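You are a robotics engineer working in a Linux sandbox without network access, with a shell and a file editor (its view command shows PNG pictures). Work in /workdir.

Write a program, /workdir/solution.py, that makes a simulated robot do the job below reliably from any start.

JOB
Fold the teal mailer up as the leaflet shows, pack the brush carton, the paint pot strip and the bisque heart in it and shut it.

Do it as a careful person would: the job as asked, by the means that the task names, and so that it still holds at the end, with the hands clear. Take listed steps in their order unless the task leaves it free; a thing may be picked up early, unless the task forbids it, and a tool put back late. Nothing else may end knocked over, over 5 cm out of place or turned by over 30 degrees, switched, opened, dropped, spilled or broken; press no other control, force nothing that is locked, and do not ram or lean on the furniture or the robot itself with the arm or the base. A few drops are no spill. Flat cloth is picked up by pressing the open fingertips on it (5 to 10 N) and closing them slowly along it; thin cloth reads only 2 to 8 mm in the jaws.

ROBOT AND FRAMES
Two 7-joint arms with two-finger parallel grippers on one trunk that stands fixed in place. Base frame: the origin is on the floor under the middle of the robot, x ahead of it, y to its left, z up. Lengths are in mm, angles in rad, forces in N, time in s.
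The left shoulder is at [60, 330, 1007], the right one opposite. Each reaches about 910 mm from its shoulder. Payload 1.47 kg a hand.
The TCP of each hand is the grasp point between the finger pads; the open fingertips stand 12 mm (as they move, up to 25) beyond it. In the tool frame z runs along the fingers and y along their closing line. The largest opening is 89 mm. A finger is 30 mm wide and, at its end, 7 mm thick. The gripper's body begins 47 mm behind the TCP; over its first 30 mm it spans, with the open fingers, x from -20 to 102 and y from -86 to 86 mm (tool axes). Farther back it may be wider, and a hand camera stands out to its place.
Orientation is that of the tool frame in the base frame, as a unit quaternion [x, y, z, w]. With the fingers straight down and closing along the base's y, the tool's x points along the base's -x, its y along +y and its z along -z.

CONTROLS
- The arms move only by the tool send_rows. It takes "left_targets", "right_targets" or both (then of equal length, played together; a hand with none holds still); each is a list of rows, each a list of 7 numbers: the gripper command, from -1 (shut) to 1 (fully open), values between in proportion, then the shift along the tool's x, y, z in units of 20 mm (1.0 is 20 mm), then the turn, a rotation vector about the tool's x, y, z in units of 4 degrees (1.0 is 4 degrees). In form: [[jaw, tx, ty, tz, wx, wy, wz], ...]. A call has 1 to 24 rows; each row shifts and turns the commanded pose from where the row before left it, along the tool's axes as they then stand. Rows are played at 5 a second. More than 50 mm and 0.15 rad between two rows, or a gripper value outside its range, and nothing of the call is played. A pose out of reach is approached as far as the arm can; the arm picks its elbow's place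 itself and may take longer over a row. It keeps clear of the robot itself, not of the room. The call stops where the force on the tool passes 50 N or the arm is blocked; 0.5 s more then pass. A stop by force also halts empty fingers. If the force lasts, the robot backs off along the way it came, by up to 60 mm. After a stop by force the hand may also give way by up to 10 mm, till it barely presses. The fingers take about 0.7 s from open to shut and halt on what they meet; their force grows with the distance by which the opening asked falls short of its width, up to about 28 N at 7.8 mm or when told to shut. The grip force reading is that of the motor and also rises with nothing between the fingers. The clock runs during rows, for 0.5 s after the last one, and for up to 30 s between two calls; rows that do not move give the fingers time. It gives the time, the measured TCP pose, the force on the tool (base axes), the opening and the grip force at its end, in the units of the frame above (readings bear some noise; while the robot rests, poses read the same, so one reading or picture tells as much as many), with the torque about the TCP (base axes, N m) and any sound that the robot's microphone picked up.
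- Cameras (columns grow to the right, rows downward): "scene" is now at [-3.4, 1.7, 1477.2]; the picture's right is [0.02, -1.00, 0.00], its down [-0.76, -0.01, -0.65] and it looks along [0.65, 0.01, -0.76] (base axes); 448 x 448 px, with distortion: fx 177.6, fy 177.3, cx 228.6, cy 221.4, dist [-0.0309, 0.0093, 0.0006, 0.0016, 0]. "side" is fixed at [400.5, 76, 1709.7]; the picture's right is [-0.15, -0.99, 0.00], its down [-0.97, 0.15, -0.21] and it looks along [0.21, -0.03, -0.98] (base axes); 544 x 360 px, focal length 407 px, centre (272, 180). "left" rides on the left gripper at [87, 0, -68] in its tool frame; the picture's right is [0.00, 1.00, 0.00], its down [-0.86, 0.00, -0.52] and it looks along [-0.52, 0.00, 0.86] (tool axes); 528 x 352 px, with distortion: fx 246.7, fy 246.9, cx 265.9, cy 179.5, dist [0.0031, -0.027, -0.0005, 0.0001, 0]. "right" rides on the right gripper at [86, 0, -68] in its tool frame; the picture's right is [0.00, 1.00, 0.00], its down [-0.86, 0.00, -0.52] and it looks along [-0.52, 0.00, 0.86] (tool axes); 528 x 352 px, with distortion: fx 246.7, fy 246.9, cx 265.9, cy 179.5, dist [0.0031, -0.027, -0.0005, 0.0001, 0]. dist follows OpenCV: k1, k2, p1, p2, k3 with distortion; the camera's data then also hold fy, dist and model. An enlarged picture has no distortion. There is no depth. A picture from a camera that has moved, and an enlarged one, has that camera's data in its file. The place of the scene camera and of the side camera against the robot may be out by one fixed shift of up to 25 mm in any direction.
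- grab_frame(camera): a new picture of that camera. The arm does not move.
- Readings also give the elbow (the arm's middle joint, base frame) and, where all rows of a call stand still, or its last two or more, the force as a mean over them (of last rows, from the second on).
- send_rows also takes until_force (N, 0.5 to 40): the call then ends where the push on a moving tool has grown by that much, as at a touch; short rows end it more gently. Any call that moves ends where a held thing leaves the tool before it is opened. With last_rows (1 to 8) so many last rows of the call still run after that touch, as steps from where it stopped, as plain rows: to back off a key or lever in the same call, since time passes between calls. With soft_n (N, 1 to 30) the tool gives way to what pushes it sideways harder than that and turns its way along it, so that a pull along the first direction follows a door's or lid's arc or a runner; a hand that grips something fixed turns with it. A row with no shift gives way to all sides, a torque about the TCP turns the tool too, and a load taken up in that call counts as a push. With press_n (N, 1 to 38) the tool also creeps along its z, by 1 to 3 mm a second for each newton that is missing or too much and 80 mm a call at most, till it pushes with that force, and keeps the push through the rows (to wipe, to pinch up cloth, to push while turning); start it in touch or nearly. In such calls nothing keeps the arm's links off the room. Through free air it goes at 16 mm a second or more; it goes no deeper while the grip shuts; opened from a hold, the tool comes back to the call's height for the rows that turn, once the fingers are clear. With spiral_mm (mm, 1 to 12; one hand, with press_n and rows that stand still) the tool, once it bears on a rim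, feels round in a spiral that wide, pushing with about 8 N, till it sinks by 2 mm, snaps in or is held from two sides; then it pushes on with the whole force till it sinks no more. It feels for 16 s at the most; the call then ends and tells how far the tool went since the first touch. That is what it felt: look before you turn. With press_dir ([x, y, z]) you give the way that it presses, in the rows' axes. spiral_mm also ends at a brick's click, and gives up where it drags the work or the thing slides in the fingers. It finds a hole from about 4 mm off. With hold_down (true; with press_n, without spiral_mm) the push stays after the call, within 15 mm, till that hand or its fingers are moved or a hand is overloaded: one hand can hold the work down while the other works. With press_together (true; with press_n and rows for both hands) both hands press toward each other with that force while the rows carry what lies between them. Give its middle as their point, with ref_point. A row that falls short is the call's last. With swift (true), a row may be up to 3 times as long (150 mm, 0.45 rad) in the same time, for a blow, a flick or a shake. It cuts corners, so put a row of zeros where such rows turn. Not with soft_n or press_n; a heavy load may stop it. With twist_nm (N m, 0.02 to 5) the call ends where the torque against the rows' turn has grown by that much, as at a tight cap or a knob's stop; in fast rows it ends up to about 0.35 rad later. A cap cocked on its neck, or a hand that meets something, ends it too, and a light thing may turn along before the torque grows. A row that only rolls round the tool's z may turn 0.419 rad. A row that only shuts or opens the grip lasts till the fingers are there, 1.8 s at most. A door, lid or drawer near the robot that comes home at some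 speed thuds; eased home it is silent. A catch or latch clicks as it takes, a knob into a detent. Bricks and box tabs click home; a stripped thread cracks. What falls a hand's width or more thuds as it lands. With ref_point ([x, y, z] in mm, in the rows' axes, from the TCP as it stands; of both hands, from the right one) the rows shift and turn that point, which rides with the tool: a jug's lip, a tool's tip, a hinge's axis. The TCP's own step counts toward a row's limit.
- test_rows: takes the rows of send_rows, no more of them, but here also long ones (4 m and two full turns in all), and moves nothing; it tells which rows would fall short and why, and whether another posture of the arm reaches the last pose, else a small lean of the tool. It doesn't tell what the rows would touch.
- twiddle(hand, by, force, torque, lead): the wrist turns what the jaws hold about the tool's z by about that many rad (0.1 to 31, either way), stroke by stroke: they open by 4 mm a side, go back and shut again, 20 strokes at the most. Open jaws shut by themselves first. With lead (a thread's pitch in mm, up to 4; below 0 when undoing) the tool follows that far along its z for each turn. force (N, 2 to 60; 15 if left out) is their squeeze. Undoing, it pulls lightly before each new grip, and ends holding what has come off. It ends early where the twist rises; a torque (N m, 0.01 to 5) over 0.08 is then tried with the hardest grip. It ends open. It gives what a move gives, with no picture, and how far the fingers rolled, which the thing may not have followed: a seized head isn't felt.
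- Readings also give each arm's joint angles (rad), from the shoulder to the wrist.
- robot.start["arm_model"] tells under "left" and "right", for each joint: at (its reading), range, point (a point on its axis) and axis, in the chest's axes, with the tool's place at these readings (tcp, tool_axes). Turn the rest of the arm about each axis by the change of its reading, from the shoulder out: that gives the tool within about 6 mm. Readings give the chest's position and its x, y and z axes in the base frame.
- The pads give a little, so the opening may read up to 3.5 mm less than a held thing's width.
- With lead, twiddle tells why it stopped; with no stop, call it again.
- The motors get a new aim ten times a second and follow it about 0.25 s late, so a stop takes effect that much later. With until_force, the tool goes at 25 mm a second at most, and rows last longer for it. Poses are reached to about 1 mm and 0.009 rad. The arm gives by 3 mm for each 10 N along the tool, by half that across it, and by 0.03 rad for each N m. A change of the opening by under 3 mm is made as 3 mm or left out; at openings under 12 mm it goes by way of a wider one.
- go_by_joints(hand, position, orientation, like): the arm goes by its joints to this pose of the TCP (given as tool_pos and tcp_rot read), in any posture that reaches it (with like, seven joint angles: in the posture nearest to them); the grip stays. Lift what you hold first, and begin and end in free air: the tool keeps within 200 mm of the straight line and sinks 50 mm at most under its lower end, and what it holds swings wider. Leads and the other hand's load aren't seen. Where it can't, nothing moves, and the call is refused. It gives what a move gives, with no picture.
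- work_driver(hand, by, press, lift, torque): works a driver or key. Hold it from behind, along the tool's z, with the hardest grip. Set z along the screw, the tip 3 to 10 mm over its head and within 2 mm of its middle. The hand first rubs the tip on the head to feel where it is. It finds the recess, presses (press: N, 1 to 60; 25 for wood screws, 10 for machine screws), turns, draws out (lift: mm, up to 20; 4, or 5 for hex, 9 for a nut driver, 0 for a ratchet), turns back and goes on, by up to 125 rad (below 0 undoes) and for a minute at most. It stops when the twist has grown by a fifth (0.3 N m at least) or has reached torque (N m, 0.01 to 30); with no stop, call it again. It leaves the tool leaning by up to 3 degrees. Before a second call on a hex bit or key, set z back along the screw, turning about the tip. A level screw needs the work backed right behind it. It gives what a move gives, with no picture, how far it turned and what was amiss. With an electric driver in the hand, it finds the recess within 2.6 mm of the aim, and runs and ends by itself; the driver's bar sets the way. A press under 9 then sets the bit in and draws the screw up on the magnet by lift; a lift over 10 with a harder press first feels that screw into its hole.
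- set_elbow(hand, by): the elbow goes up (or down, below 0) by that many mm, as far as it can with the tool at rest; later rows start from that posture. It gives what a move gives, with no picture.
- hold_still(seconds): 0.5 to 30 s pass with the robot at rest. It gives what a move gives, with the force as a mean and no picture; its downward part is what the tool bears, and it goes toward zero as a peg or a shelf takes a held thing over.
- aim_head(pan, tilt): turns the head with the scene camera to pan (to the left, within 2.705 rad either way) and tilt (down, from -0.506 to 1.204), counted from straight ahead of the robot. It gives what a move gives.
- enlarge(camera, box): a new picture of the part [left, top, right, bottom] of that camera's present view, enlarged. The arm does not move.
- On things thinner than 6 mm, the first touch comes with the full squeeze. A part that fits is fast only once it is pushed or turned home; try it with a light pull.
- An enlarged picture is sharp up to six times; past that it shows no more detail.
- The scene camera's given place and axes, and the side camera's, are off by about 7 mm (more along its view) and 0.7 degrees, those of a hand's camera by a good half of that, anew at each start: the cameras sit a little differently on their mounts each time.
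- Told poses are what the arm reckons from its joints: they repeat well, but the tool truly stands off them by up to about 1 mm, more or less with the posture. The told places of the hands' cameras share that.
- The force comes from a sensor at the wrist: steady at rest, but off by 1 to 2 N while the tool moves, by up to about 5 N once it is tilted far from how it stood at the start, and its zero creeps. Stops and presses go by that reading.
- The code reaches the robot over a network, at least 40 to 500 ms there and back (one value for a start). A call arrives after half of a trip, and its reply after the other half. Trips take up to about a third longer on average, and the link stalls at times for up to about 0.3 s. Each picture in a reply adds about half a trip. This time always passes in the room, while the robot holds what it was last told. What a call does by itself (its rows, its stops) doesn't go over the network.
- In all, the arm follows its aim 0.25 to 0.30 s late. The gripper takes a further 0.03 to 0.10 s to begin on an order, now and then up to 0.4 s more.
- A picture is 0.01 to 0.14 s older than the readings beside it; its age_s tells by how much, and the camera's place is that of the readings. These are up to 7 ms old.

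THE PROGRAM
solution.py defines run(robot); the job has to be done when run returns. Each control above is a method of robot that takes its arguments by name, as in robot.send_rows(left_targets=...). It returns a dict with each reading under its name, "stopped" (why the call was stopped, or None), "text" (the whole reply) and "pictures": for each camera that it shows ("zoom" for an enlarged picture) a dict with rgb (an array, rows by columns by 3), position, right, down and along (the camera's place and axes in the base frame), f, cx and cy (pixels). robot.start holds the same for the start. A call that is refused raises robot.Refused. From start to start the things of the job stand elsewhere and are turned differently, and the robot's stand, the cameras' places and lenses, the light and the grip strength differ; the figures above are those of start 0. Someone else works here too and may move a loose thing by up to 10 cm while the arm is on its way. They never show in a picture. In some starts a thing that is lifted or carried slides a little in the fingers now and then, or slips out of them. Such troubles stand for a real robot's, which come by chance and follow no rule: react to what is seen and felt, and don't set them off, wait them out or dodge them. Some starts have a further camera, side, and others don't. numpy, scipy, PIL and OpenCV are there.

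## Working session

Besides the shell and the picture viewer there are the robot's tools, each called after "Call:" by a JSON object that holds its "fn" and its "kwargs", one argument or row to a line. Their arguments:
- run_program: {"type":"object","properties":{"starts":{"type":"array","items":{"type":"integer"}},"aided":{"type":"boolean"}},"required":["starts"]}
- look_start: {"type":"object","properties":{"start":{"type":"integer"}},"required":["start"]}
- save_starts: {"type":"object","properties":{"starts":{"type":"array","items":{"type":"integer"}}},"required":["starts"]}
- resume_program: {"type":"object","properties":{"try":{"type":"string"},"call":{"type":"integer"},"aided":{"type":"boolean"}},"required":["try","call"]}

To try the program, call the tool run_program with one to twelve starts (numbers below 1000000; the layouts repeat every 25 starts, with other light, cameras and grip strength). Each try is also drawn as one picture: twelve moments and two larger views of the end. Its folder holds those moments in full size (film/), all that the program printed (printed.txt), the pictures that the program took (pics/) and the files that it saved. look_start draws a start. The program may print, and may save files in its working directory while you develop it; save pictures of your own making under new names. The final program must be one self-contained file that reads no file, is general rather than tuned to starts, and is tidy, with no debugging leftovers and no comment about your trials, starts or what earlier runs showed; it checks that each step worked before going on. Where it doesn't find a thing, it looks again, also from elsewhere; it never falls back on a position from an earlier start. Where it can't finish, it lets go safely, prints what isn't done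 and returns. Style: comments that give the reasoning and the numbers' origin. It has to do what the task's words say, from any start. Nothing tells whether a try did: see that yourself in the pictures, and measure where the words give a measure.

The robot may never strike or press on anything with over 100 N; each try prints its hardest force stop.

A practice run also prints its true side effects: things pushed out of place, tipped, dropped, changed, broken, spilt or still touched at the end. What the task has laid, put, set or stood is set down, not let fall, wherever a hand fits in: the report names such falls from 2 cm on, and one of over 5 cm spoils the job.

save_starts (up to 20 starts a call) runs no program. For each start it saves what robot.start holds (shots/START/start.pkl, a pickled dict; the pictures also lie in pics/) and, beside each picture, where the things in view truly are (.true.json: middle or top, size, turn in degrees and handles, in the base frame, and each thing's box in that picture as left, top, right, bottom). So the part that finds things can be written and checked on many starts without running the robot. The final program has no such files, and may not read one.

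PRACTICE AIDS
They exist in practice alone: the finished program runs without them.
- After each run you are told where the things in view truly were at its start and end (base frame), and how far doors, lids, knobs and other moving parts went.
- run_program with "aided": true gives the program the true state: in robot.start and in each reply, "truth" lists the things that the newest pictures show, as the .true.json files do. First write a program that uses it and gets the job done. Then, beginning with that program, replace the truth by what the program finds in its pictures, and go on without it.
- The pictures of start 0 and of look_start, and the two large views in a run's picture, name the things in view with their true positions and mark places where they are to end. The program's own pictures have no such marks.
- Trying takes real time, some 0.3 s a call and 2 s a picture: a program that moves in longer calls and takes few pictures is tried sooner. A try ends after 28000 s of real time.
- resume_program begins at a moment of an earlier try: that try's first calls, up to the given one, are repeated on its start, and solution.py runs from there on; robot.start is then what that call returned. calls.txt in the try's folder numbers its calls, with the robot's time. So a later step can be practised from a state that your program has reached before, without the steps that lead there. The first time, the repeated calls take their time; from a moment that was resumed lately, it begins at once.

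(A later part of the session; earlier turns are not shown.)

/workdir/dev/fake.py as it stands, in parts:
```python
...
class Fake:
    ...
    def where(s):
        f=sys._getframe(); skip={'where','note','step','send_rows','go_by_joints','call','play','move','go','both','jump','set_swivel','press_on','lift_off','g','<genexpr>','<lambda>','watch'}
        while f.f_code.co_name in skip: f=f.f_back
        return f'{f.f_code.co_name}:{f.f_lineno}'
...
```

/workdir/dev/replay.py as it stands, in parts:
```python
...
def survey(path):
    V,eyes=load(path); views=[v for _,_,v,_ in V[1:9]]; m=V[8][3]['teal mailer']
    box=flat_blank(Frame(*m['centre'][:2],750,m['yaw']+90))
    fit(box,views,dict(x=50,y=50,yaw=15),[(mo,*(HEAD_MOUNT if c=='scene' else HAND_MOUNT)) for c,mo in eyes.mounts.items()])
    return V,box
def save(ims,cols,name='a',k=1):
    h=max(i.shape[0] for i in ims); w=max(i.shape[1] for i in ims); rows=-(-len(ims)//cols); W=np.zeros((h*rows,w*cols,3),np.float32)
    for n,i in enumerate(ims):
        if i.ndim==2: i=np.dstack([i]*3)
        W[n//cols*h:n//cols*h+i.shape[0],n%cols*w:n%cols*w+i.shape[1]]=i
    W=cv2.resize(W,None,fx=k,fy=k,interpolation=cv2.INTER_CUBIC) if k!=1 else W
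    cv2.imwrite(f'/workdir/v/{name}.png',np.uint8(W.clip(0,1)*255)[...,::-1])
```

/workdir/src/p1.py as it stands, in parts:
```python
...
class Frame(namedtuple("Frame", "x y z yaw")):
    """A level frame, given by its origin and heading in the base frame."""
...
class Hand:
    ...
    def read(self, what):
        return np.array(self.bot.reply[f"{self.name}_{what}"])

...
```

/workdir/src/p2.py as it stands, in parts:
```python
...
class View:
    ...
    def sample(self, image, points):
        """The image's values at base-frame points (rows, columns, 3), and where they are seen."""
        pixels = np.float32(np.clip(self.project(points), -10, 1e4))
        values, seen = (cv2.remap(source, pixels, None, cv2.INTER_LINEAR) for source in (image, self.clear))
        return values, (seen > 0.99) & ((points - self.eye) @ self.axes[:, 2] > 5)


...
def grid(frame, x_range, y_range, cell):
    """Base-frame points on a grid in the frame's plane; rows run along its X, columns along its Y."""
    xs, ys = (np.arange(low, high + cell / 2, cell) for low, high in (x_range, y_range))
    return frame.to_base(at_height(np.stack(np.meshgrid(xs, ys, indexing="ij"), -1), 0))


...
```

```bash
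cd /workdir; for f in dev/*.py; do echo "=== $f"; cat $f; done
```

```text
=== dev/fake.py
"""dev: kinematic stand-in for the robot. exec after the program's source."""
import pickle,sys,inspect
sys.path.insert(0,'/workdir')
import chk
from vis import things as true_things, table as true_table
def lsq_track(arm,j,p,R):
    for _ in range(8):
        t,Q,pts,ax=arm.forward(j); e=np.r_[(p-t)/1000,Rotation.from_matrix(R@Q.T).as_rotvec()]; J=np.vstack([np.cross(ax,t-pts).T/1000,ax.T])
        if np.abs(e).max()<1e-4: break
        d=J.T@np.linalg.solve(J@J.T+1e-5*np.eye(6),e); j=j+d*min(1,0.3/np.abs(d).max())
    return j
class Fake:
    class Refused(Exception): pass
    def __init__(s,n):
        s.start=pickle.load(open(f'/workdir/shots/{n}/start.pkl','rb')); s.T=true_things(n); s.start['truth']=list(s.T.values()); s.edge,s.yc=true_table(n)
        H=('left','right'); s.arm={h:Arm(s.start,h) for h in H}
        s.p={h:np.array(s.start[h+'_tool_pos'],float) for h in H}; s.R={h:Rotation.from_quat(s.start[h+'_tcp_rot']).as_matrix() for h in H}
        s.w={h:88.8 for h in H}; s.j={h:np.array(s.start[h+'_joint angles']) for h in H}; s.t=0; s.n=0; s.notes={}; s.grip=None; s.watch=None
    def rep(s,stop=None):
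        s.n+=1; r={'stopped':stop,'text':'heard: click','pictures':{},'time':s.t}
        for h in s.p:
            w=s.grip(h,s.w[h]) if s.grip else s.w[h]
            r.update({h+'_tool_pos':s.p[h].tolist(),h+'_tcp_rot':Rotation.from_matrix(s.R[h]).as_quat().tolist(),h+'_force':[0,0,0],h+'_grip_width':w,h+'_joint angles':list(s.j[h]),h+'_gripper_force':0})
        return r
    def where(s):
        f=sys._getframe(); skip={'where','note','step','send_rows','go_by_joints','call','play','move','go','both','jump','set_swivel','press_on','lift_off','g','<genexpr>','<lambda>','watch'}
        while f.f_code.co_name in skip: f=f.f_back
        return f'{f.f_code.co_name}:{f.f_lineno}'
    def note(s,h,what,v):
        k=(s.where(),h[0],what); s.notes[k]=min(s.notes.get(k,1e9),v)
    def pts(s,h): return np.vstack(list(chk.hand(s.w[h]).values()))@s.R[h].T+s.p[h]
    def step(s,h):
        a=s.arm[h]; j=s.j[h]; t,_,P,_=a.forward(j); e=np.linalg.norm(t-s.p[h])
        if e>8: s.note(h,'UNREACH',-e)
        m=np.minimum(j-a.low,a.high-j)
        for i in range(7):
            if m[i]<0.2: s.note(h,f'J{i+1}',m[i])
        if j[3]<0.65: s.note(h,'J4straight',j[3])
        if j[1]<0.08: s.note(h,'J2',j[1])
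        if np.linalg.norm(P[5]-P[0])<270: s.note(h,'NEAR',np.linalg.norm(P[5]-P[0]))
        Q=s.pts(h); lo=np.array([s.edge+33,s.yc-470,750]); hi=np.array([s.edge+137,s.yc-400,922])
        d=np.linalg.norm(np.maximum(np.maximum(lo-Q,Q-hi),0),axis=1).min()
        if d<25: s.note(h,'POST',d)
        on=(Q[:,0]>s.edge)&(Q[:,1]<s.yc+320)
        if on.any() and Q[on,2].min()<749: s.note(h,'TABLE',Q[on,2].min()-750)
        o='left' if h=='right' else 'right'
        if np.linalg.norm(s.p[h]-s.p[o])<330:
            d=chk.cKDTree(s.pts(o)[::5]).query(Q[::5])[0].min()
            if d<20: s.note(h,'HANDS',d)
        if s.watch: s.watch(s,h)
    def send_rows(s,**k):
        rows={h:k[h+'_targets'] for h in s.p if h+'_targets' in k}; N=len(next(iter(rows.values()))); assert 0<N<=24; s.t+=0.7
        for i in range(N):
            for h in rows:
                r=np.array(rows[h][i]); a=np.radians(np.linalg.norm(r[4:])*4); roll=np.linalg.norm(r[1:6])<1e-3
                assert np.linalg.norm(r[1:4])*20<=50 and a<=(0.419 if roll else 0.15) and abs(r[0])<=1,(r,s.where())
                s.p[h]=s.p[h]+s.R[h]@r[1:4]*20; s.R[h]=s.R[h]@rotation(r[4:],4); s.w[h]=(r[0]+1)*44.4
                s.j[h]=lsq_track(s.arm[h],s.j[h],s.p[h],s.R[h])
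            s.t+=0.2
            if 'until_force' in k and (min(s.pts(h)[:,2].min() for h in rows)<753 or i>=0.7*N-1): return s.rep(f'stopped in row {i+1}: touch, as was asked')
            for h in rows: s.step(h)
        return s.rep()
    def go_by_joints(s,hand,position,orientation,like):
        h=hand; j0=s.j[h]
        for j in np.linspace(j0,like,7)[1:]:
            s.j[h]=j; s.p[h],s.R[h]=s.arm[h].forward(j)[:2]; s.step(h)
        s.p[h]=np.array(position); s.R[h]=Rotation.from_quat(orientation).as_matrix(); s.t+=1.5; return s.rep()
    def hold_still(s,seconds): s.t+=seconds; return s.rep()
    def aim_head(s,pan,tilt): return s.rep()
    def grab_frame(s,camera): return {'stopped':None,'text':'','pictures':{camera:s.start['pictures'][camera]}}
    def enlarge(s,camera,box): return {'stopped':None,'text':'','pictures':{'zoom':s.start['pictures'][camera]}}
    def report(s):
        by={}
        for (w,h,what),v in s.notes.items(): by.setdefault(w,[]).append(f'{h}:{what}={v:.2f}' if what[0]=='J' else f'{h}:{what}={v:.0f}')
        return ' | '.join(w+' '+' '.join(v) for w,v in by.items())
=== dev/rec.py

import pickle as _pk, time as _tm
class Rec:
    """dev: records every reply that holds a picture"""
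    def __init__(s,r): s.r=r; s.start=r.start; s.Refused=r.Refused; s.log=[('start',{},r.start)]; s.n=0
    def __getattr__(s,k):
        f=getattr(s.r,k)
        def g(**a):
            r=f(**a); s.n+=1; s.log.append((k,a if k!='send_rows' else {},r)); return r
        return g
    def save(s): _pk.dump(s.log,open('rec.pkl','wb'))
=== dev/replay.py
"""dev: rebuild calibrated views from a recording. exec after the program's source."""
import pickle,sys,os
sys.path.insert(0,'/workdir')
class Stub:
    class Refused(Exception): pass
def load(path):
    """-> list of (index, camera, view, truth), mounts"""
    L=pickle.load(open(path+'/rec.pkl','rb')); r=Stub(); r.start=L[0][2]; bot=Bot(r); eyes=Eyes(bot); out=[]; T={}
    for i,(k,a,rep) in enumerate(L):
        bot.reply={**bot.reply,**rep}; T={**T,**{t['name']:t for t in rep.get('truth',[])}}
        if k in('grab_frame','enlarge'):
            c=a['camera']; out.append((i,c+('Z' if k=='enlarge' else ''),eyes.view(c,rep['pictures']['zoom' if k=='enlarge' else c]),T))
    return out,eyes
def survey(path):
    V,eyes=load(path); views=[v for _,_,v,_ in V[1:9]]; m=V[8][3]['teal mailer']
    box=flat_blank(Frame(*m['centre'][:2],750,m['yaw']+90))
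    fit(box,views,dict(x=50,y=50,yaw=15),[(mo,*(HEAD_MOUNT if c=='scene' else HAND_MOUNT)) for c,mo in eyes.mounts.items()])
    return V,box
def save(ims,cols,name='a',k=1):
    h=max(i.shape[0] for i in ims); w=max(i.shape[1] for i in ims); rows=-(-len(ims)//cols); W=np.zeros((h*rows,w*cols,3),np.float32)
    for n,i in enumerate(ims):
        if i.ndim==2: i=np.dstack([i]*3)
        W[n//cols*h:n//cols*h+i.shape[0],n%cols*w:n%cols*w+i.shape[1]]=i
    W=cv2.resize(W,None,fx=k,fy=k,interpolation=cv2.INTER_CUBIC) if k!=1 else W
    cv2.imwrite(f'/workdir/v/{name}.png',np.uint8(W.clip(0,1)*255)[...,::-1])
=== dev/run_survey.py
def run(robot):
    robot=Rec(robot)
    try:
        bot=Bot(robot); eyes=Eyes(bot); box=locate_blank(bot,eyes)
        views=calibrate(bot,eyes,box)
        T={}
        for k,a,r in robot.log:
            for t in r.get('truth',[]): T[t['name']]=t
        m=T['teal mailer']
        print('t',bot.reply['time'],'err',np.round([box['x']-m['centre'][0],box['y']-m['centre'][1],box['z']-750,wrap(box['yaw']-m['yaw']-90)],2),'misfit',[round(misfit(box,[v]),2) for v in views])
        bot.frame=Frame(*frame_of(box).to_base([60,0,0]),0)
        bot.both(Pose(-60,230,LOOK_HEIGHT,w=OPEN)); eyes.zoom(frame_of(box).to_base([60,0,0]),430)
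        bot.frame=Frame(0,0,750,0)
        for name,hand in (('paint pot strip',bot.left),('brush carton',bot.right),('bisque heart',bot.right)):
            t=T[name]; x,y=t['centre'][:2]
            d=unit(hand.arm.shoulder[:2]-(x,y)); far=np.linalg.norm(hand.arm.shoulder[:2]-(x,y)); lean=d*np.clip((far-640)/4,0,35)
            spins=[mirrored(Pose(0,0,0,t['yaw']+90+180*k,0,0,0),hand.side).spin for k in range(-4,4)]
            sp=min((s for s in spins if 185<s<470),key=lambda s:abs(s-240))
            hand.go(Pose(z=220)); hand.go(Pose(x+2*lean[0],hand.side*(y+2*lean[1]),220,sp,lean[0],lean[1]*hand.side))
            eyes.grab(hand.name)
            if hand.side>0 or y>T.get('drying fan plug',{'centre':[0,-422]})['centre'][1]+190:
                hand.go(Pose(x+lean[0],hand.side*(y+lean[1]),50)); eyes.grab(hand.name)
            hand.go(Pose(z=220))
    finally: robot.save()
=== dev/t_items.py
for p in '123': exec(open(f'/workdir/src/p{p}.py').read())
exec(open('/workdir/dev/replay.py').read())
ims=[]
for s in (0,1,8,16,18,22):
    V,box=survey(f'runs/049_start{s}')
    for name in('bisque heart','brush carton','paint pot strip'):
        c=[(np.linalg.norm(v.eye-T[name]['centre']),i,v,T) for i,_,v,T in V if v.sample(v.teal,np.array(T[name]['centre'])[None,None])[1].all()]
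        for _,i,v,T in sorted(c,key=lambda q:q[0])[:2]:
            t=T[name]; P=grid(Frame(*t['centre'][:2],766,t['yaw']),(-50,50),(-35,35),0.4)
            im=v.sample(v.rgb,P)[0]*0.8; im[125,::5]=im[::5,87]=(1,0,0); ims.append(im.swapaxes(0,1))
save(ims,6)
=== dev/t_jump.py
import pickle,sys
sys.path.insert(0,'/workdir')
for p in '123': exec(open(f'/workdir/src/p{p}.py').read())
from vis import things
class R: pass
for s in range(25):
    r=R(); r.start=pickle.load(open(f'/workdir/shots/{s}/start.pkl','rb'))
    b=Bot(r); m=things(s)['teal mailer']; f=Frame(*m['centre'][:2],750,m['yaw']+90); b.frame=Frame(*f.to_base([60,0,0]),0); out=[]
    for h in sorted(b.hands,key=lambda h:h.pose.y):
        j,aim=reachable(h,Pose(-60,190,LOOK_HEIGHT,190,0,0,OPEN)); j0=h.read('joint angles')
        P=np.array([h.arm.forward(q)[0] for q in np.linspace(j0,j,21)]); L=np.linspace(P[0],P[-1],21)
        out.append(f"{h.name[0]} from {P[0].round()} to {np.round(aim[:3])} dev {np.linalg.norm(P-L,axis=1).max():.0f} minz {P[:,2].min():.0f} ymin {(P[:,1]*h.side).min():.0f}")
    print(s,*out)
=== dev/t_start.py
import pickle,time,sys
sys.path.insert(0,'/workdir')
exec(open('/workdir/src/p1.py').read()); exec(open('/workdir/src/p2.py').read())
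from vis import things
class R: pass
ims=[]
for s in map(int,sys.argv[1:]):
    r=R(); r.start=pickle.load(open(f'/workdir/shots/{s}/start.pkl','rb'))
    b=Bot(r); balls=np.vstack([h.balls() for h in b.hands]); t=time.time()
    views=[View(r.start['pictures'][c],np.zeros(6),balls) for c in('scene','left','right')]
    t1=time.time(); f=search_blank(views,750); t2=time.time()
    m=things(s)['teal mailer']
    if f is None: print(s,'none'); continue
    box=flat_blank(f); fit(box,views,dict(x=50,y=50,z=30,yaw=15),grains=(8,3)); t3=time.time()
    print(s,np.round(f),'err',np.round([box['x']-m['centre'][0],box['y']-m['centre'][1],box['z']-750,wrap(box['yaw']-m['yaw']-90)],1),'misfit %.2f'%misfit(box,views),'t %.1f %.1f %.1f'%(t1-t,t2-t1,t3-t2))
    row=[]
    for v in views:
        sh=Sheet(v,box,0.1); d=sh.draw(box); im=np.dstack([d,v.teal,v.teal])*0.6+0.4*v.rgb.clip(0,1); im[v.clear==0]*=[0.5,0.5,1.5]
        row.append(cv2.resize(im,(int(im.shape[1]*352/im.shape[0]),352)))
    ims.append(np.hstack(row))
cv2.imwrite('/workdir/v/a.png',np.uint8(np.vstack(ims[:4]).clip(0,1)*255)[...,::-1])
```

```bash
cd /workdir && cat vis.py chk.py dry.py pr.sh mont.py; cat body.py model.py | head -120
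```

```text
import numpy as np,cv2,json,glob,pickle
from PIL import Image
def loadpic(f):
    c=json.load(open(f[:-4]+'.json')); c={k:(np.array(v) if isinstance(v,list) else v) for k,v in c.items()}
    c['rgb']=np.array(Image.open(f).convert('RGB')); return c
def proj(c,P):
    d=np.asarray(P,float)-c['position']; z=d@c['along']; x=d@c['right']/z; y=d@c['down']/z
    if c.get('dist') is not None:
        k1,k2,p1,p2,k3=c['dist']; r=x*x+y*y; g=1+r*(k1+r*(k2+r*k3))
        x,y=x*g+2*p1*x*y+p2*(r+2*x*x),y*g+p1*(r+2*y*y)+2*p2*x*y
    return np.stack([c['cx']+c['f']*x,c['cy']+c.get('fy',c['f'])*y],-1)
def ortho(c,o,yaw,xr,yr,res,z=0):
    X,Y=np.meshgrid(np.arange(xr[1],xr[0],-res),np.arange(yr[1],yr[0],-res),indexing='ij')
    a=np.radians(yaw); P=np.stack([o[0]+X*np.cos(a)-Y*np.sin(a),o[1]+X*np.sin(a)+Y*np.cos(a),0*X+750+z],-1)
    uv=proj(c,P).astype(np.float32)-0.5
    return cv2.remap(c['rgb'],uv[...,0],uv[...,1],cv2.INTER_CUBIC)
def things(s):
    th={}
    for f in glob.glob(f'shots/{s}/pics/*.true.json'):
        for t in json.load(open(f))['things']: th[t['name']]=t
    return th
def table(s):
    t=things(s); pl=t.get('drying fan plug',{}).get('centre') or {8:(515,-472),24:(565,-372)}[s]
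    return pl[0]-85,pl[1]+470
"""dev: clearances of the hands against the blank, table and each other; reach by IK"""
import numpy as np,pickle
from model import *
from lib1 import orient,tiplen,rz
def _box(x,y,z,d=4):
    g=[np.linspace(a,b,max(2,int(abs(b-a)/d)+1)) for a,b in(x,y,z)]
    P=np.stack(np.meshgrid(*g,indexing='ij'),-1); m=np.zeros(P.shape[:3],bool)
    m[[0,-1]]=m[:,[0,-1]]=m[:,:,[0,-1]]=True; return P[m]
def _seg(a,b,hw,t):
    out=[]
    for k in np.linspace(0,1,10):
        c=np.array(a)*(1-k)+np.array(b)*k
        out+=[(x,c[0]+dy,c[1]+dz) for x in(-hw,hw) for dy,dz in((t,0),(-t,0),(0,t),(0,-t))]
    return np.array(out)
_c={}
def hand(w):
    w=round(w)
    if w in _c: return _c[w]
    L=tiplen(w); h=w/2; P={}
    mir=lambda p:np.vstack([p,p*[1,-1,1]])
    P['pad']=mir(_box((-15,15),(h,h+7),(L-47,L),2.4))
    P['back']=mir(np.vstack([_box((-10,10),(h+7,h+15),(L-47,L-9.5)),_box((-15,15),(h+5,h+18.5),(L-60,L-47))]))
    a=(h+11.5,L-53); k=(h+26+23*(w/89)*0+21,L-76-0*w)
    o=(59+27*np.sin(np.pi/2*w/89)**0.9,L-78+(w/89)*-8)
    P['link']=mir(np.vstack([_seg(a,(o[0]-6,o[1]),8,6),_seg((o[0]-6,o[1]),(40,-88),8,6),_seg(a,(20,-75),15,5)]))
    P['body']=np.vstack([_box((-26,26),(-54,54),(-90,-58.5),6),_box((-37,37),(-56,56),(-150,-90),8)])
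    P['cam']=np.vstack([_box((72,102),(-17,17),(-83,-53),6),_box((88,130),(-17,17),(-126,-80),8),_box((37,100),(-10,10),(-150,-125),8)])
    t=np.linspace(0,2*np.pi,20); P['wrist']=np.array([(46*np.cos(u),46*np.sin(u),z) for u in t for z in range(-290,-149,14)])
    _c[w]=P; return P
def place(q):
    R=orient(*q[3:6]); p=np.array(q[:3],float)-R[:,2]*tiplen(q[6]); return {k:v@R.T+p for k,v in hand(q[6]).items()}
def pdist(P,poly):
    A=np.array(poly,float); Bv=np.roll(A,-1,0); d=Bv-A; Q=P[:,None,:2]-A
    t=np.clip((Q*d).sum(-1)/(d*d).sum(-1),0,1); e=np.linalg.norm(Q-t[...,None]*d,axis=-1).min(1)
    with np.errstate(all='ignore'): ins=(((A[:,1]>P[:,1:2])!=(Bv[:,1]>P[:,1:2]))&(Q[...,0]<d[:,0]*Q[...,1]/d[:,1])).sum(1)%2==1
    z=np.abs(P[:,2]-1.5)-1.5
    return np.where(ins,z,np.hypot(e,np.maximum(z,0)))
def near(q,ang,lim=6,edge=-60,yaw=0):
    T=frames(ang); out=[]
    for k,P in place(q).items():
        for n,(R,t) in T.items():
            d=pdist((P-t)@R,PANELS[n][3]).min()
            if d<lim: out.append(f'{k}-{n}:{d:.0f}')
        P=P@rz(yaw).T
        d=np.hypot(np.maximum(P[:,2],0),np.maximum(edge-P[:,0],0)); d=np.where((P[:,2]<0)&(P[:,0]>edge),np.maximum(P[:,2],edge-P[:,0]),d).min()
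        if d<lim: out.append(f'{k}-table:{d:.0f}')
    return out
from scipy.spatial import cKDTree
def apart(a,b):
    A=place(a);B=place(b); return min((cKDTree(p).query(r)[0].min().round(),k+'-'+j) for k,p in A.items() for j,r in B.items())
ARM=pickle.load(open('shots/0/start.pkl','rb'))['arm_model']
def fk(h,j):
    m=ARM[h]; R=np.eye(3); t=np.zeros(3); pts=[];axs=[]
    for p,a,d in zip(m['point'],m['axis'],np.array(j)-m['at']):
        p=np.array(p);a=np.array(a); pts.append(R@p+t); axs.append(R@a)
        Q=Rot.from_rotvec(a*d).as_matrix(); t=R@(p-Q@p)+t; R=R@Q
    return R@m['tcp']+t+[0,0,1007],R@np.array(m['tool_axes']).T,np.array(pts)+[0,0,1007],np.array(axs)
def reach(h,q,M=(545,50)):
    """least distance shoulder-wrist needed (max 649)"""
    R=orient(*q[3:6]); p=np.array(q[:3],float)+[*M,750]-R[:,2]*(tiplen(q[6])+149.8+97)
    d=p-[60,330 if h=='left' else -330,1007]; a=d@R[:,2]; return np.hypot(a,np.sqrt(d@d-a*a)-76)
def show(h,qs,angs,other=None,lim=5):
    for q,a in zip(qs,angs if isinstance(angs,list) else [angs]*len(qs)):
        print(np.round(q).astype(int).tolist(),'reach %d'%max(reach(h,q,(545,y)) for y in(-50,150)),' '.join(near(q,a,lim)),'' if other is None else '| %d %s'%apart(q,other))
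def ik(h,p,R,j0,it=150,fix=None):
    j=np.array(j0,float); lo,hi=np.array(ARM[h]['range']).T
    for _ in range(it):
        t,Q,pts,ax=fk(h,j); e=np.r_[(p-t)/200,Rot.from_matrix(R@Q.T).as_rotvec()]
        if np.abs(e).max()<1e-3: return j
        J=np.vstack([np.cross(ax,t-pts).T/200,ax.T]); d=J.T@np.linalg.solve(J@J.T+0.01*np.eye(6),e)
        j=np.clip(j+d*min(1,0.4/np.abs(d).max()),lo,hi)
def pose(q,M):
    R=orient(*q[3:6]); return np.array(q[:3],float)+[*M,750]-R[:,2]*tiplen(q[6]),R
"""dry run: python3 dry.py 'back1(B);back2(B)' ; prints near misses of free moves"""
import sys,inspect,numpy as np
import chk
exec(open('lib1.py').read()); exec(open('steps.py').read())
JS=int(sys.argv[2]) if len(sys.argv)>2 else 0
class Fake:
    def __init__(s):
        s.p={'left':np.array([431,170,1033.]),'right':np.array([429,-174,1026.])}; s.R={h:orient(180,0,0) for h in s.p}; s.w={h:88.8 for h in s.p}; s.j={h:np.array(ARM0[h]['at']) for h in s.p}; s.J={}; s.start=s.rep()
    def rep(s):
        r={'stopped':None,'text':'','pictures':{}}
        for h in s.p: r.update({h+'_tool_pos':s.p[h].copy(),h+'_tcp_rot':Rot.from_matrix(s.R[h]).as_quat(),h+'_force':[0,0,0],h+'_grip_width':s.w[h],h+'_joint angles':list(s.j[h]),h+'_gripper_force':0,h+'_elbow':0})
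        return r
    def send_rows(s,**k):
        for h in s.p:
            for r in k.get(h+'_targets',[]):
                s.p[h]=s.p[h]+s.R[h]@r[1:4]*20; s.R[h]=s.R[h]@Rot.from_rotvec(np.radians(r[4:])*4).as_matrix(); s.w[h]=(r[0]+1)*44.4
                if JS:
                    s.j[h]=track(ARM0[h],s.j[h],s.p[h]-[0,0,1007],s.R[h])[0]
                    e=np.linalg.norm(fk(ARM0[h],s.j[h])[0]+[0,0,1007]-s.p[h])
                    if e>2: print('UNREACH',h,round(e),B.box(np.r_[s.p[h],0,0,0,0])[:3].round())
                    fr=[f.function for f in inspect.stack(0) if f.function not in('send_rows','check','move','L','R','H','<listcomp>','hold','go','let','press')][0]
                    if not s.seg[h] or s.seg[h][-1][0]!=fr: s.seg[h].append((fr,[]))
                    s.seg[h][-1][1].append(s.j[h])
        return s.rep()
    seg={'left':[],'right':[]}
    def go_by_joints(s,hand,like,**k): s.j[hand]=np.array(like); return s.rep()
    def report(s):
        for h in s.seg:
            m=ARM0[h]; lo,hi=np.array(m['range']).T
            for fr,js in s.seg[h]:
                js=np.array(js); mg=np.minimum(js-lo,hi-js).min(0); sw=[swivel(m,j) for j in js[::2]]; el=np.array([fk(m,j)[2][3] for j in js[::2]])
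                bad=' '.join(f'J{i+1}:{mg[i]:.2f}' for i in range(7) if mg[i]<0.45)
                if bad or min(sw)<-35 or JS>1: print(h[0],f'{fr:8s} sw {sw[0]:.0f}[{min(sw):.0f}..{max(sw):.0f}] |y|>{np.abs(el[:,1]).min():.0f} J4 {js[:,3].min():.1f} J6 {js[:,5].min():.1f}',bad,js[-1].round(1).tolist())
    def grab_frame(s,**k): return {}
    def hold_still(s,**k): return s.rep()
class Dry(Bot):
    ang={}; lim=5; yc=48
    def aid(s): pass
    def snap(s,*a): pass
    def zoom(s,*a): pass
    def say(s,*a): pass
    def exp(s,**a): s.ang={**s.ang,**a}
    def check(s,seq,c,kw):
        if JS: return
        fr=[f for f in inspect.stack() if f.function not in('check','move','L','R','H','<listcomp>','hold')][0]
        if 'until_force' in kw:
            for h in seq:
                low=min(P[:,2].min() for P in chk.place(s.box(seq[h][-1])).values())
                if low<3:
                    for q in seq[h][1:]: q[2]=max(q[2],seq[h][-1][2]+3-low)
            return
        worst={}
        for h in seq:
            o='left' if h=='right' else 'right'
            for i in range(1,len(seq[h])):
              for k in(0.5,1):
                q=s.box(seq[h][i-1]*(1-k)+k*seq[h][i]); qo=s.box(seq[o][i] if o in seq else s.q[o])
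                items=[] if c else [(t.split(':')[0],float(t.split(':')[1])) for t in chk.near(q,s.ang,s.lim,s.edge-s.o[0],s.yaw)]
                if k==1 and np.linalg.norm(q[:3]-qo[:3])<330:
                    d,n=chk.apart(q,qo)
                    if d<20: items.append(('HANDS '+n,d))
                if h=='right':
                    P=np.vstack(list(chk.place(s.base(q)).values())); lo=np.array([s.edge+35,s.yc-470,750]); hi=np.array([s.edge+135,s.yc-398,925]); d=np.linalg.norm(np.maximum(np.maximum(lo-P,P-hi),0),axis=1).min()
                    if d<40: items.append(('POST',d))
                r=chk.reach(h,s.base(q)-[0,0,750,0,0,0,0],(0,0))
                if r>610: items.append(('reach',-r))
                if r<270: items.append(('NEAR',r))
                for n,d in items:
                    if (h,n) not in worst or d<worst[h,n][0]: worst[h,n]=(d,q)
        if worst:
            h,_n=min(worst,key=lambda k:worst[k][0])
            print(f'{fr.function}:{fr.lineno}',' '.join(f'{h[0]}:{n}={d:.0f}' for (h,n),(d,q) in worst.items()),'@',worst[h,_n][1].round().astype(int).tolist())
def frm(run):
    global B
    F=Fake()
    for h,t,j in pickle.load(open(f'runs/{run}_start12/joints.pkl','rb')):
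        F.j[h]=np.array(j); p,R=fk(ARM0[h],j)[:2]; F.p[h]=p+[0,0,1007]; F.R[h]=R; F.w[h]=0
    F.start=F.rep(); B=Dry(F); B.note=lambda:0
B=Dry(Fake()); B.o=np.array([490,50,750.])
exec(sys.argv[1])
if JS: B.r.report()
d=$(ls -d runs/* | tail -1); echo $d; cut -c1-${1:-230} $d/printed.txt
import sys
from PIL import Image, ImageDraw
def mont(out,files,cols=3,scale=1.0,label=True):
    ims=[Image.open(f).convert('RGB') for f in files]
    w=int(max(i.width for i in ims)*scale);h=int(max(i.height for i in ims)*scale)
    rows=(len(ims)+cols-1)//cols
    W=Image.new('RGB',(w*cols,h*rows))
    for k,(i,f) in enumerate(zip(ims,files)):
        i=i.resize((int(i.width*scale),int(i.height*scale)),Image.LANCZOS)
        if label: ImageDraw.Draw(i).text((3,3),f.split('/')[-1],fill=(255,0,0))
        W.paste(i,((k%cols)*w,(k//cols)*h))
    W.save(out)
if __name__=='__main__':
    mont(sys.argv[1],sys.argv[4:],int(sys.argv[2]),float(sys.argv[3]))
def run(robot):
    B=Bot(robot); B.aid()
    B.R((-90,-130,130,180,-10,-20,0),(-80,0,100,180,-10,0,70),(-75,0,25),turn=8); B.R(-62,0,25,c=1,step=10)
    q=B.at('right'); B.o=np.array([590,110,750.]); B.yaw=-10; B.R(*q,step=10,turn=2,c=1); B.R((-85,_,30),(-100,-100,120,_,_,_,0)); B.snap('right'); B.aid(); B.say('pushed')
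    shut(B)
import numpy as np
from scipy.spatial.transform import Rotation as Rot
def _sym(half): return half+[(x,-y) for x,y in half[::-1]]
_EAR=[(48.5,80),(48.5,116),(50,119),(53,120),(83.5,120),(98.4,95),(99,80)]
_WING=[(104.8,72),(105.5,77.5),(108,85),(113,94),(121.5,103.5),(131,112),(141.8,119),(165.5,119),(182,72)]
PANELS={
 'floor':(None,None,None,_sym([(-45.5,83.2),(45.5,83.2)])),
 'F':('floor',(-45.5,0),(0,1),_sym([(-90.7,0.01),(-94,7.8),(-101.7,11),(-101.7,80),(-45.5,80)])),
 'B':('floor',(45.5,0),(0,-1),_sym([(45.5,80),(102.9,80)])),
 'LID':('B',(102.9,0),(0,-1),_sym([(102.9,72),(190.3,72)])),
 'T':('LID',(190.3,0),(0,-1),_sym([(190.3,66.5),(220,66.5),(229,64),(236,57.5),(239,48)])),
}
for _s,_g in(('l',1),('r',-1)):
    _m=lambda P,k=1:[(k*x,_g*y) for x,y in P]
    PANELS[_s+'fe']=('F',(0,80*_g),(_g,0),_m(_EAR,-1))
    PANELS[_s+'be']=('B',(0,80*_g),(_g,0),_m(_EAR))
    PANELS[_s+'o']=('floor',(0,83.2*_g),(_g,0),_m([(-46.5,83.2),(46.5,83.2),(46.5,140.3),(-46.5,140.3)]))
    PANELS[_s+'t']=(_s+'o',(0,140.3*_g),(_g,0),_m([(-42.3,140.3),(42.3,140.3),(42,147.1),(-42,147.1)]))
    PANELS[_s+'i']=(_s+'t',(0,147.1*_g),(_g,0),_m([(-42,147.1),(42,147.1),(39.2,200.7),(-39.2,200.7)]))
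    PANELS[_s+'w']=('LID',(0,72*_g),(_g,0),_m(_WING))
def frames(ang):
    T={}
    for n,(par,pt,ax,_) in PANELS.items():
        if par is None: T[n]=(np.eye(3),np.zeros(3)); continue
        R=Rot.from_rotvec(np.radians(ang.get(n,0))*np.array([*ax,0.])).as_matrix(); p=np.array([*pt,1.5])
        Rp,tp=T[par]; T[n]=(Rp@R,Rp@(p-R@p)+tp)
    return T
def on(ang,n,x,y,z=1.5):
    R,t=frames(ang)[n]; return R@np.array([x,y,z],float)+t
```

View /workdir/v/lay.png

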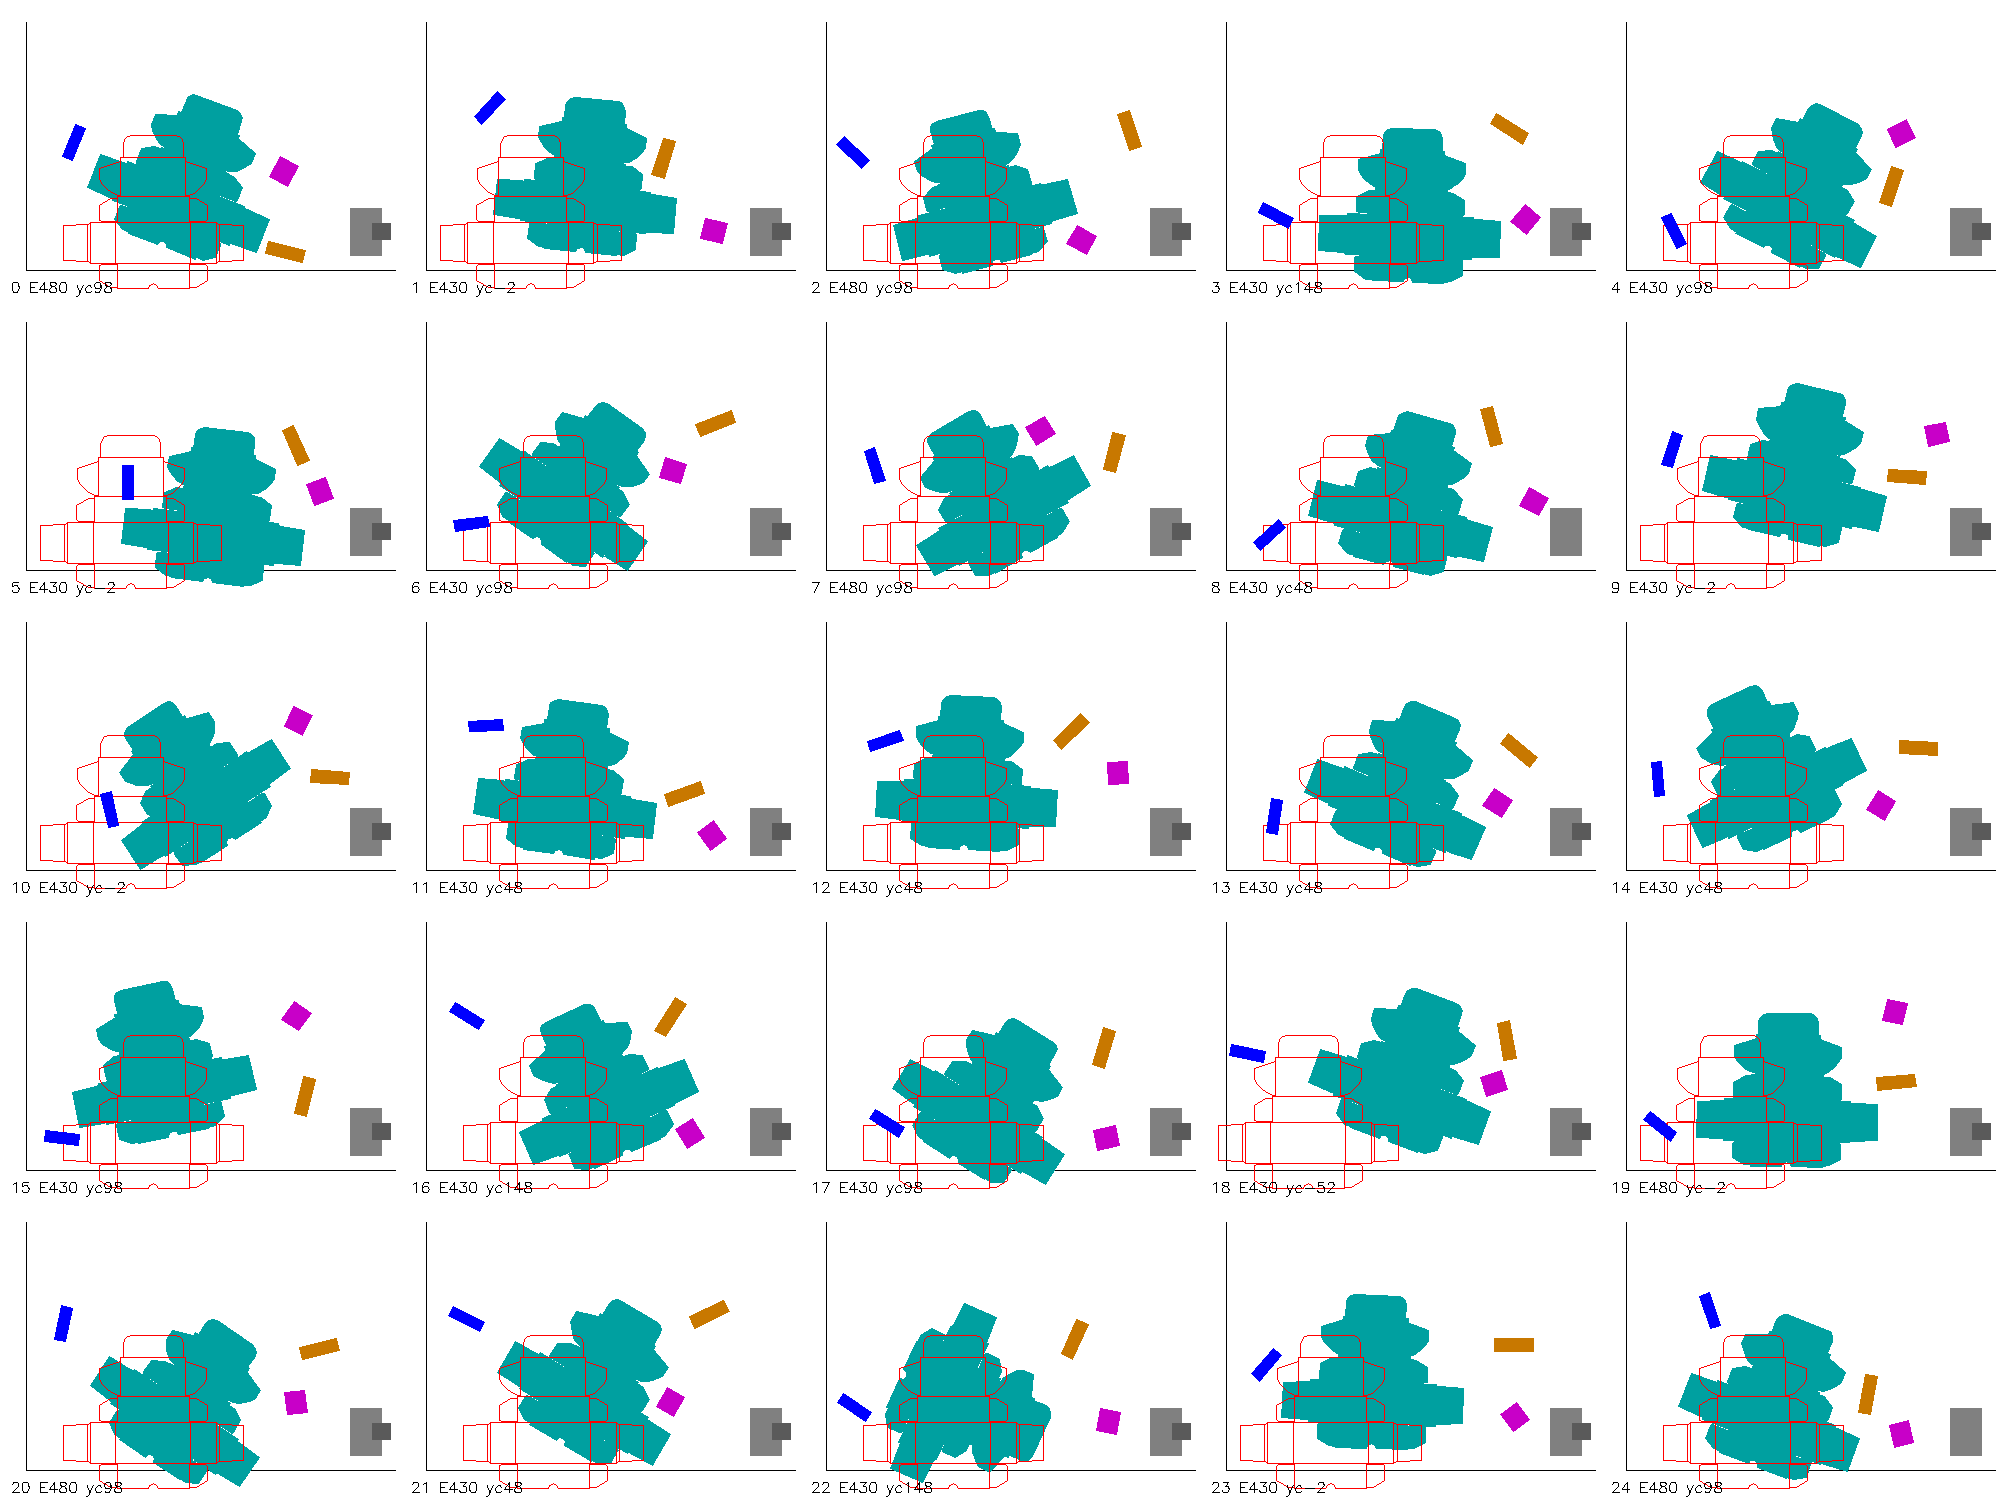

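View /workdir/start0/pics/000_side.png

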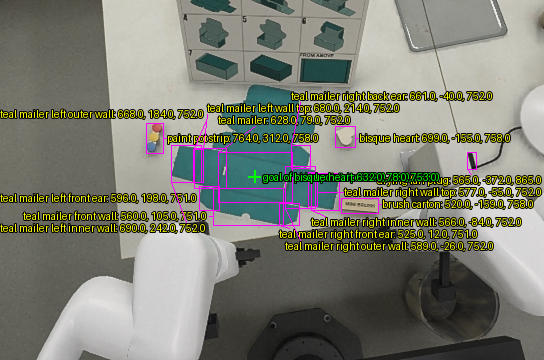

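```bash
cd /workdir && cat > dev/t_map.py <<'E'
for p in '123': exec(open(f'/workdir/src/p{p}.py').read())
exec(open('/workdir/dev/replay.py').read())
ims=[]
for s in (0,8,18):
    V,box=survey(f'runs/049_start{s}')
    print(s,[(i,c) for i,c,_,_ in V])
    P=grid(Frame(0,0,750,0),(380,1000),(-600,550),2.5)[::-1,::-1]
    S=[v.sample(v.rgb,P) for _,_,v,_ in V[:10]]
    A=np.array([np.where(m[...,None],a,np.nan) for a,m in S])
    ims+=[np.nan_to_num(A[0])*.8,np.nan_to_num(A[9])*.8,np.nan_to_num(np.nanmedian(A[1:7],0))*.8,np.nan_to_num(np.nanmax(A[:10],0))*.8]
save(ims,4)
E
python3 dev/t_map.py 2>&1 | grep -v -i warn
```

```text
  ims+=[np.nan_to_num(A[0])*.8,np.nan_to_num(A[9])*.8,np.nan_to_num(np.nanmedian(A[1:7],0))*.8,np.nan_to_num(np.nanmax(A[:10],0))*.8]
0 [(2, 'scene'), (5, 'left'), (6, 'right'), (9, 'left'), (10, 'right'), (13, 'left'), (14, 'right'), (15, 'sceneZ'), (19, 'left'), (21, 'sceneZ'), (25, 'left'), (27, 'left'), (32, 'right'), (34, 'right'), (38, 'right'), (40, 'right')]
8 [(2, 'scene'), (5, 'left'), (6, 'right'), (9, 'left'), (10, 'right'), (13, 'left'), (14, 'right'), (15, 'sceneZ'), (19, 'right'), (21, 'sceneZ'), (25, 'left'), (27, 'left'), (32, 'right'), (34, 'right'), (38, 'right')]
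18 [(2, 'scene'), (5, 'left'), (6, 'right'), (9, 'left'), (10, 'right'), (13, 'left'), (14, 'right'), (15, 'sceneZ'), (19, 'right'), (21, 'sceneZ'), (24, 'left'), (26, 'left'), (31, 'right'), (35, 'right'), (37, 'right')]
```

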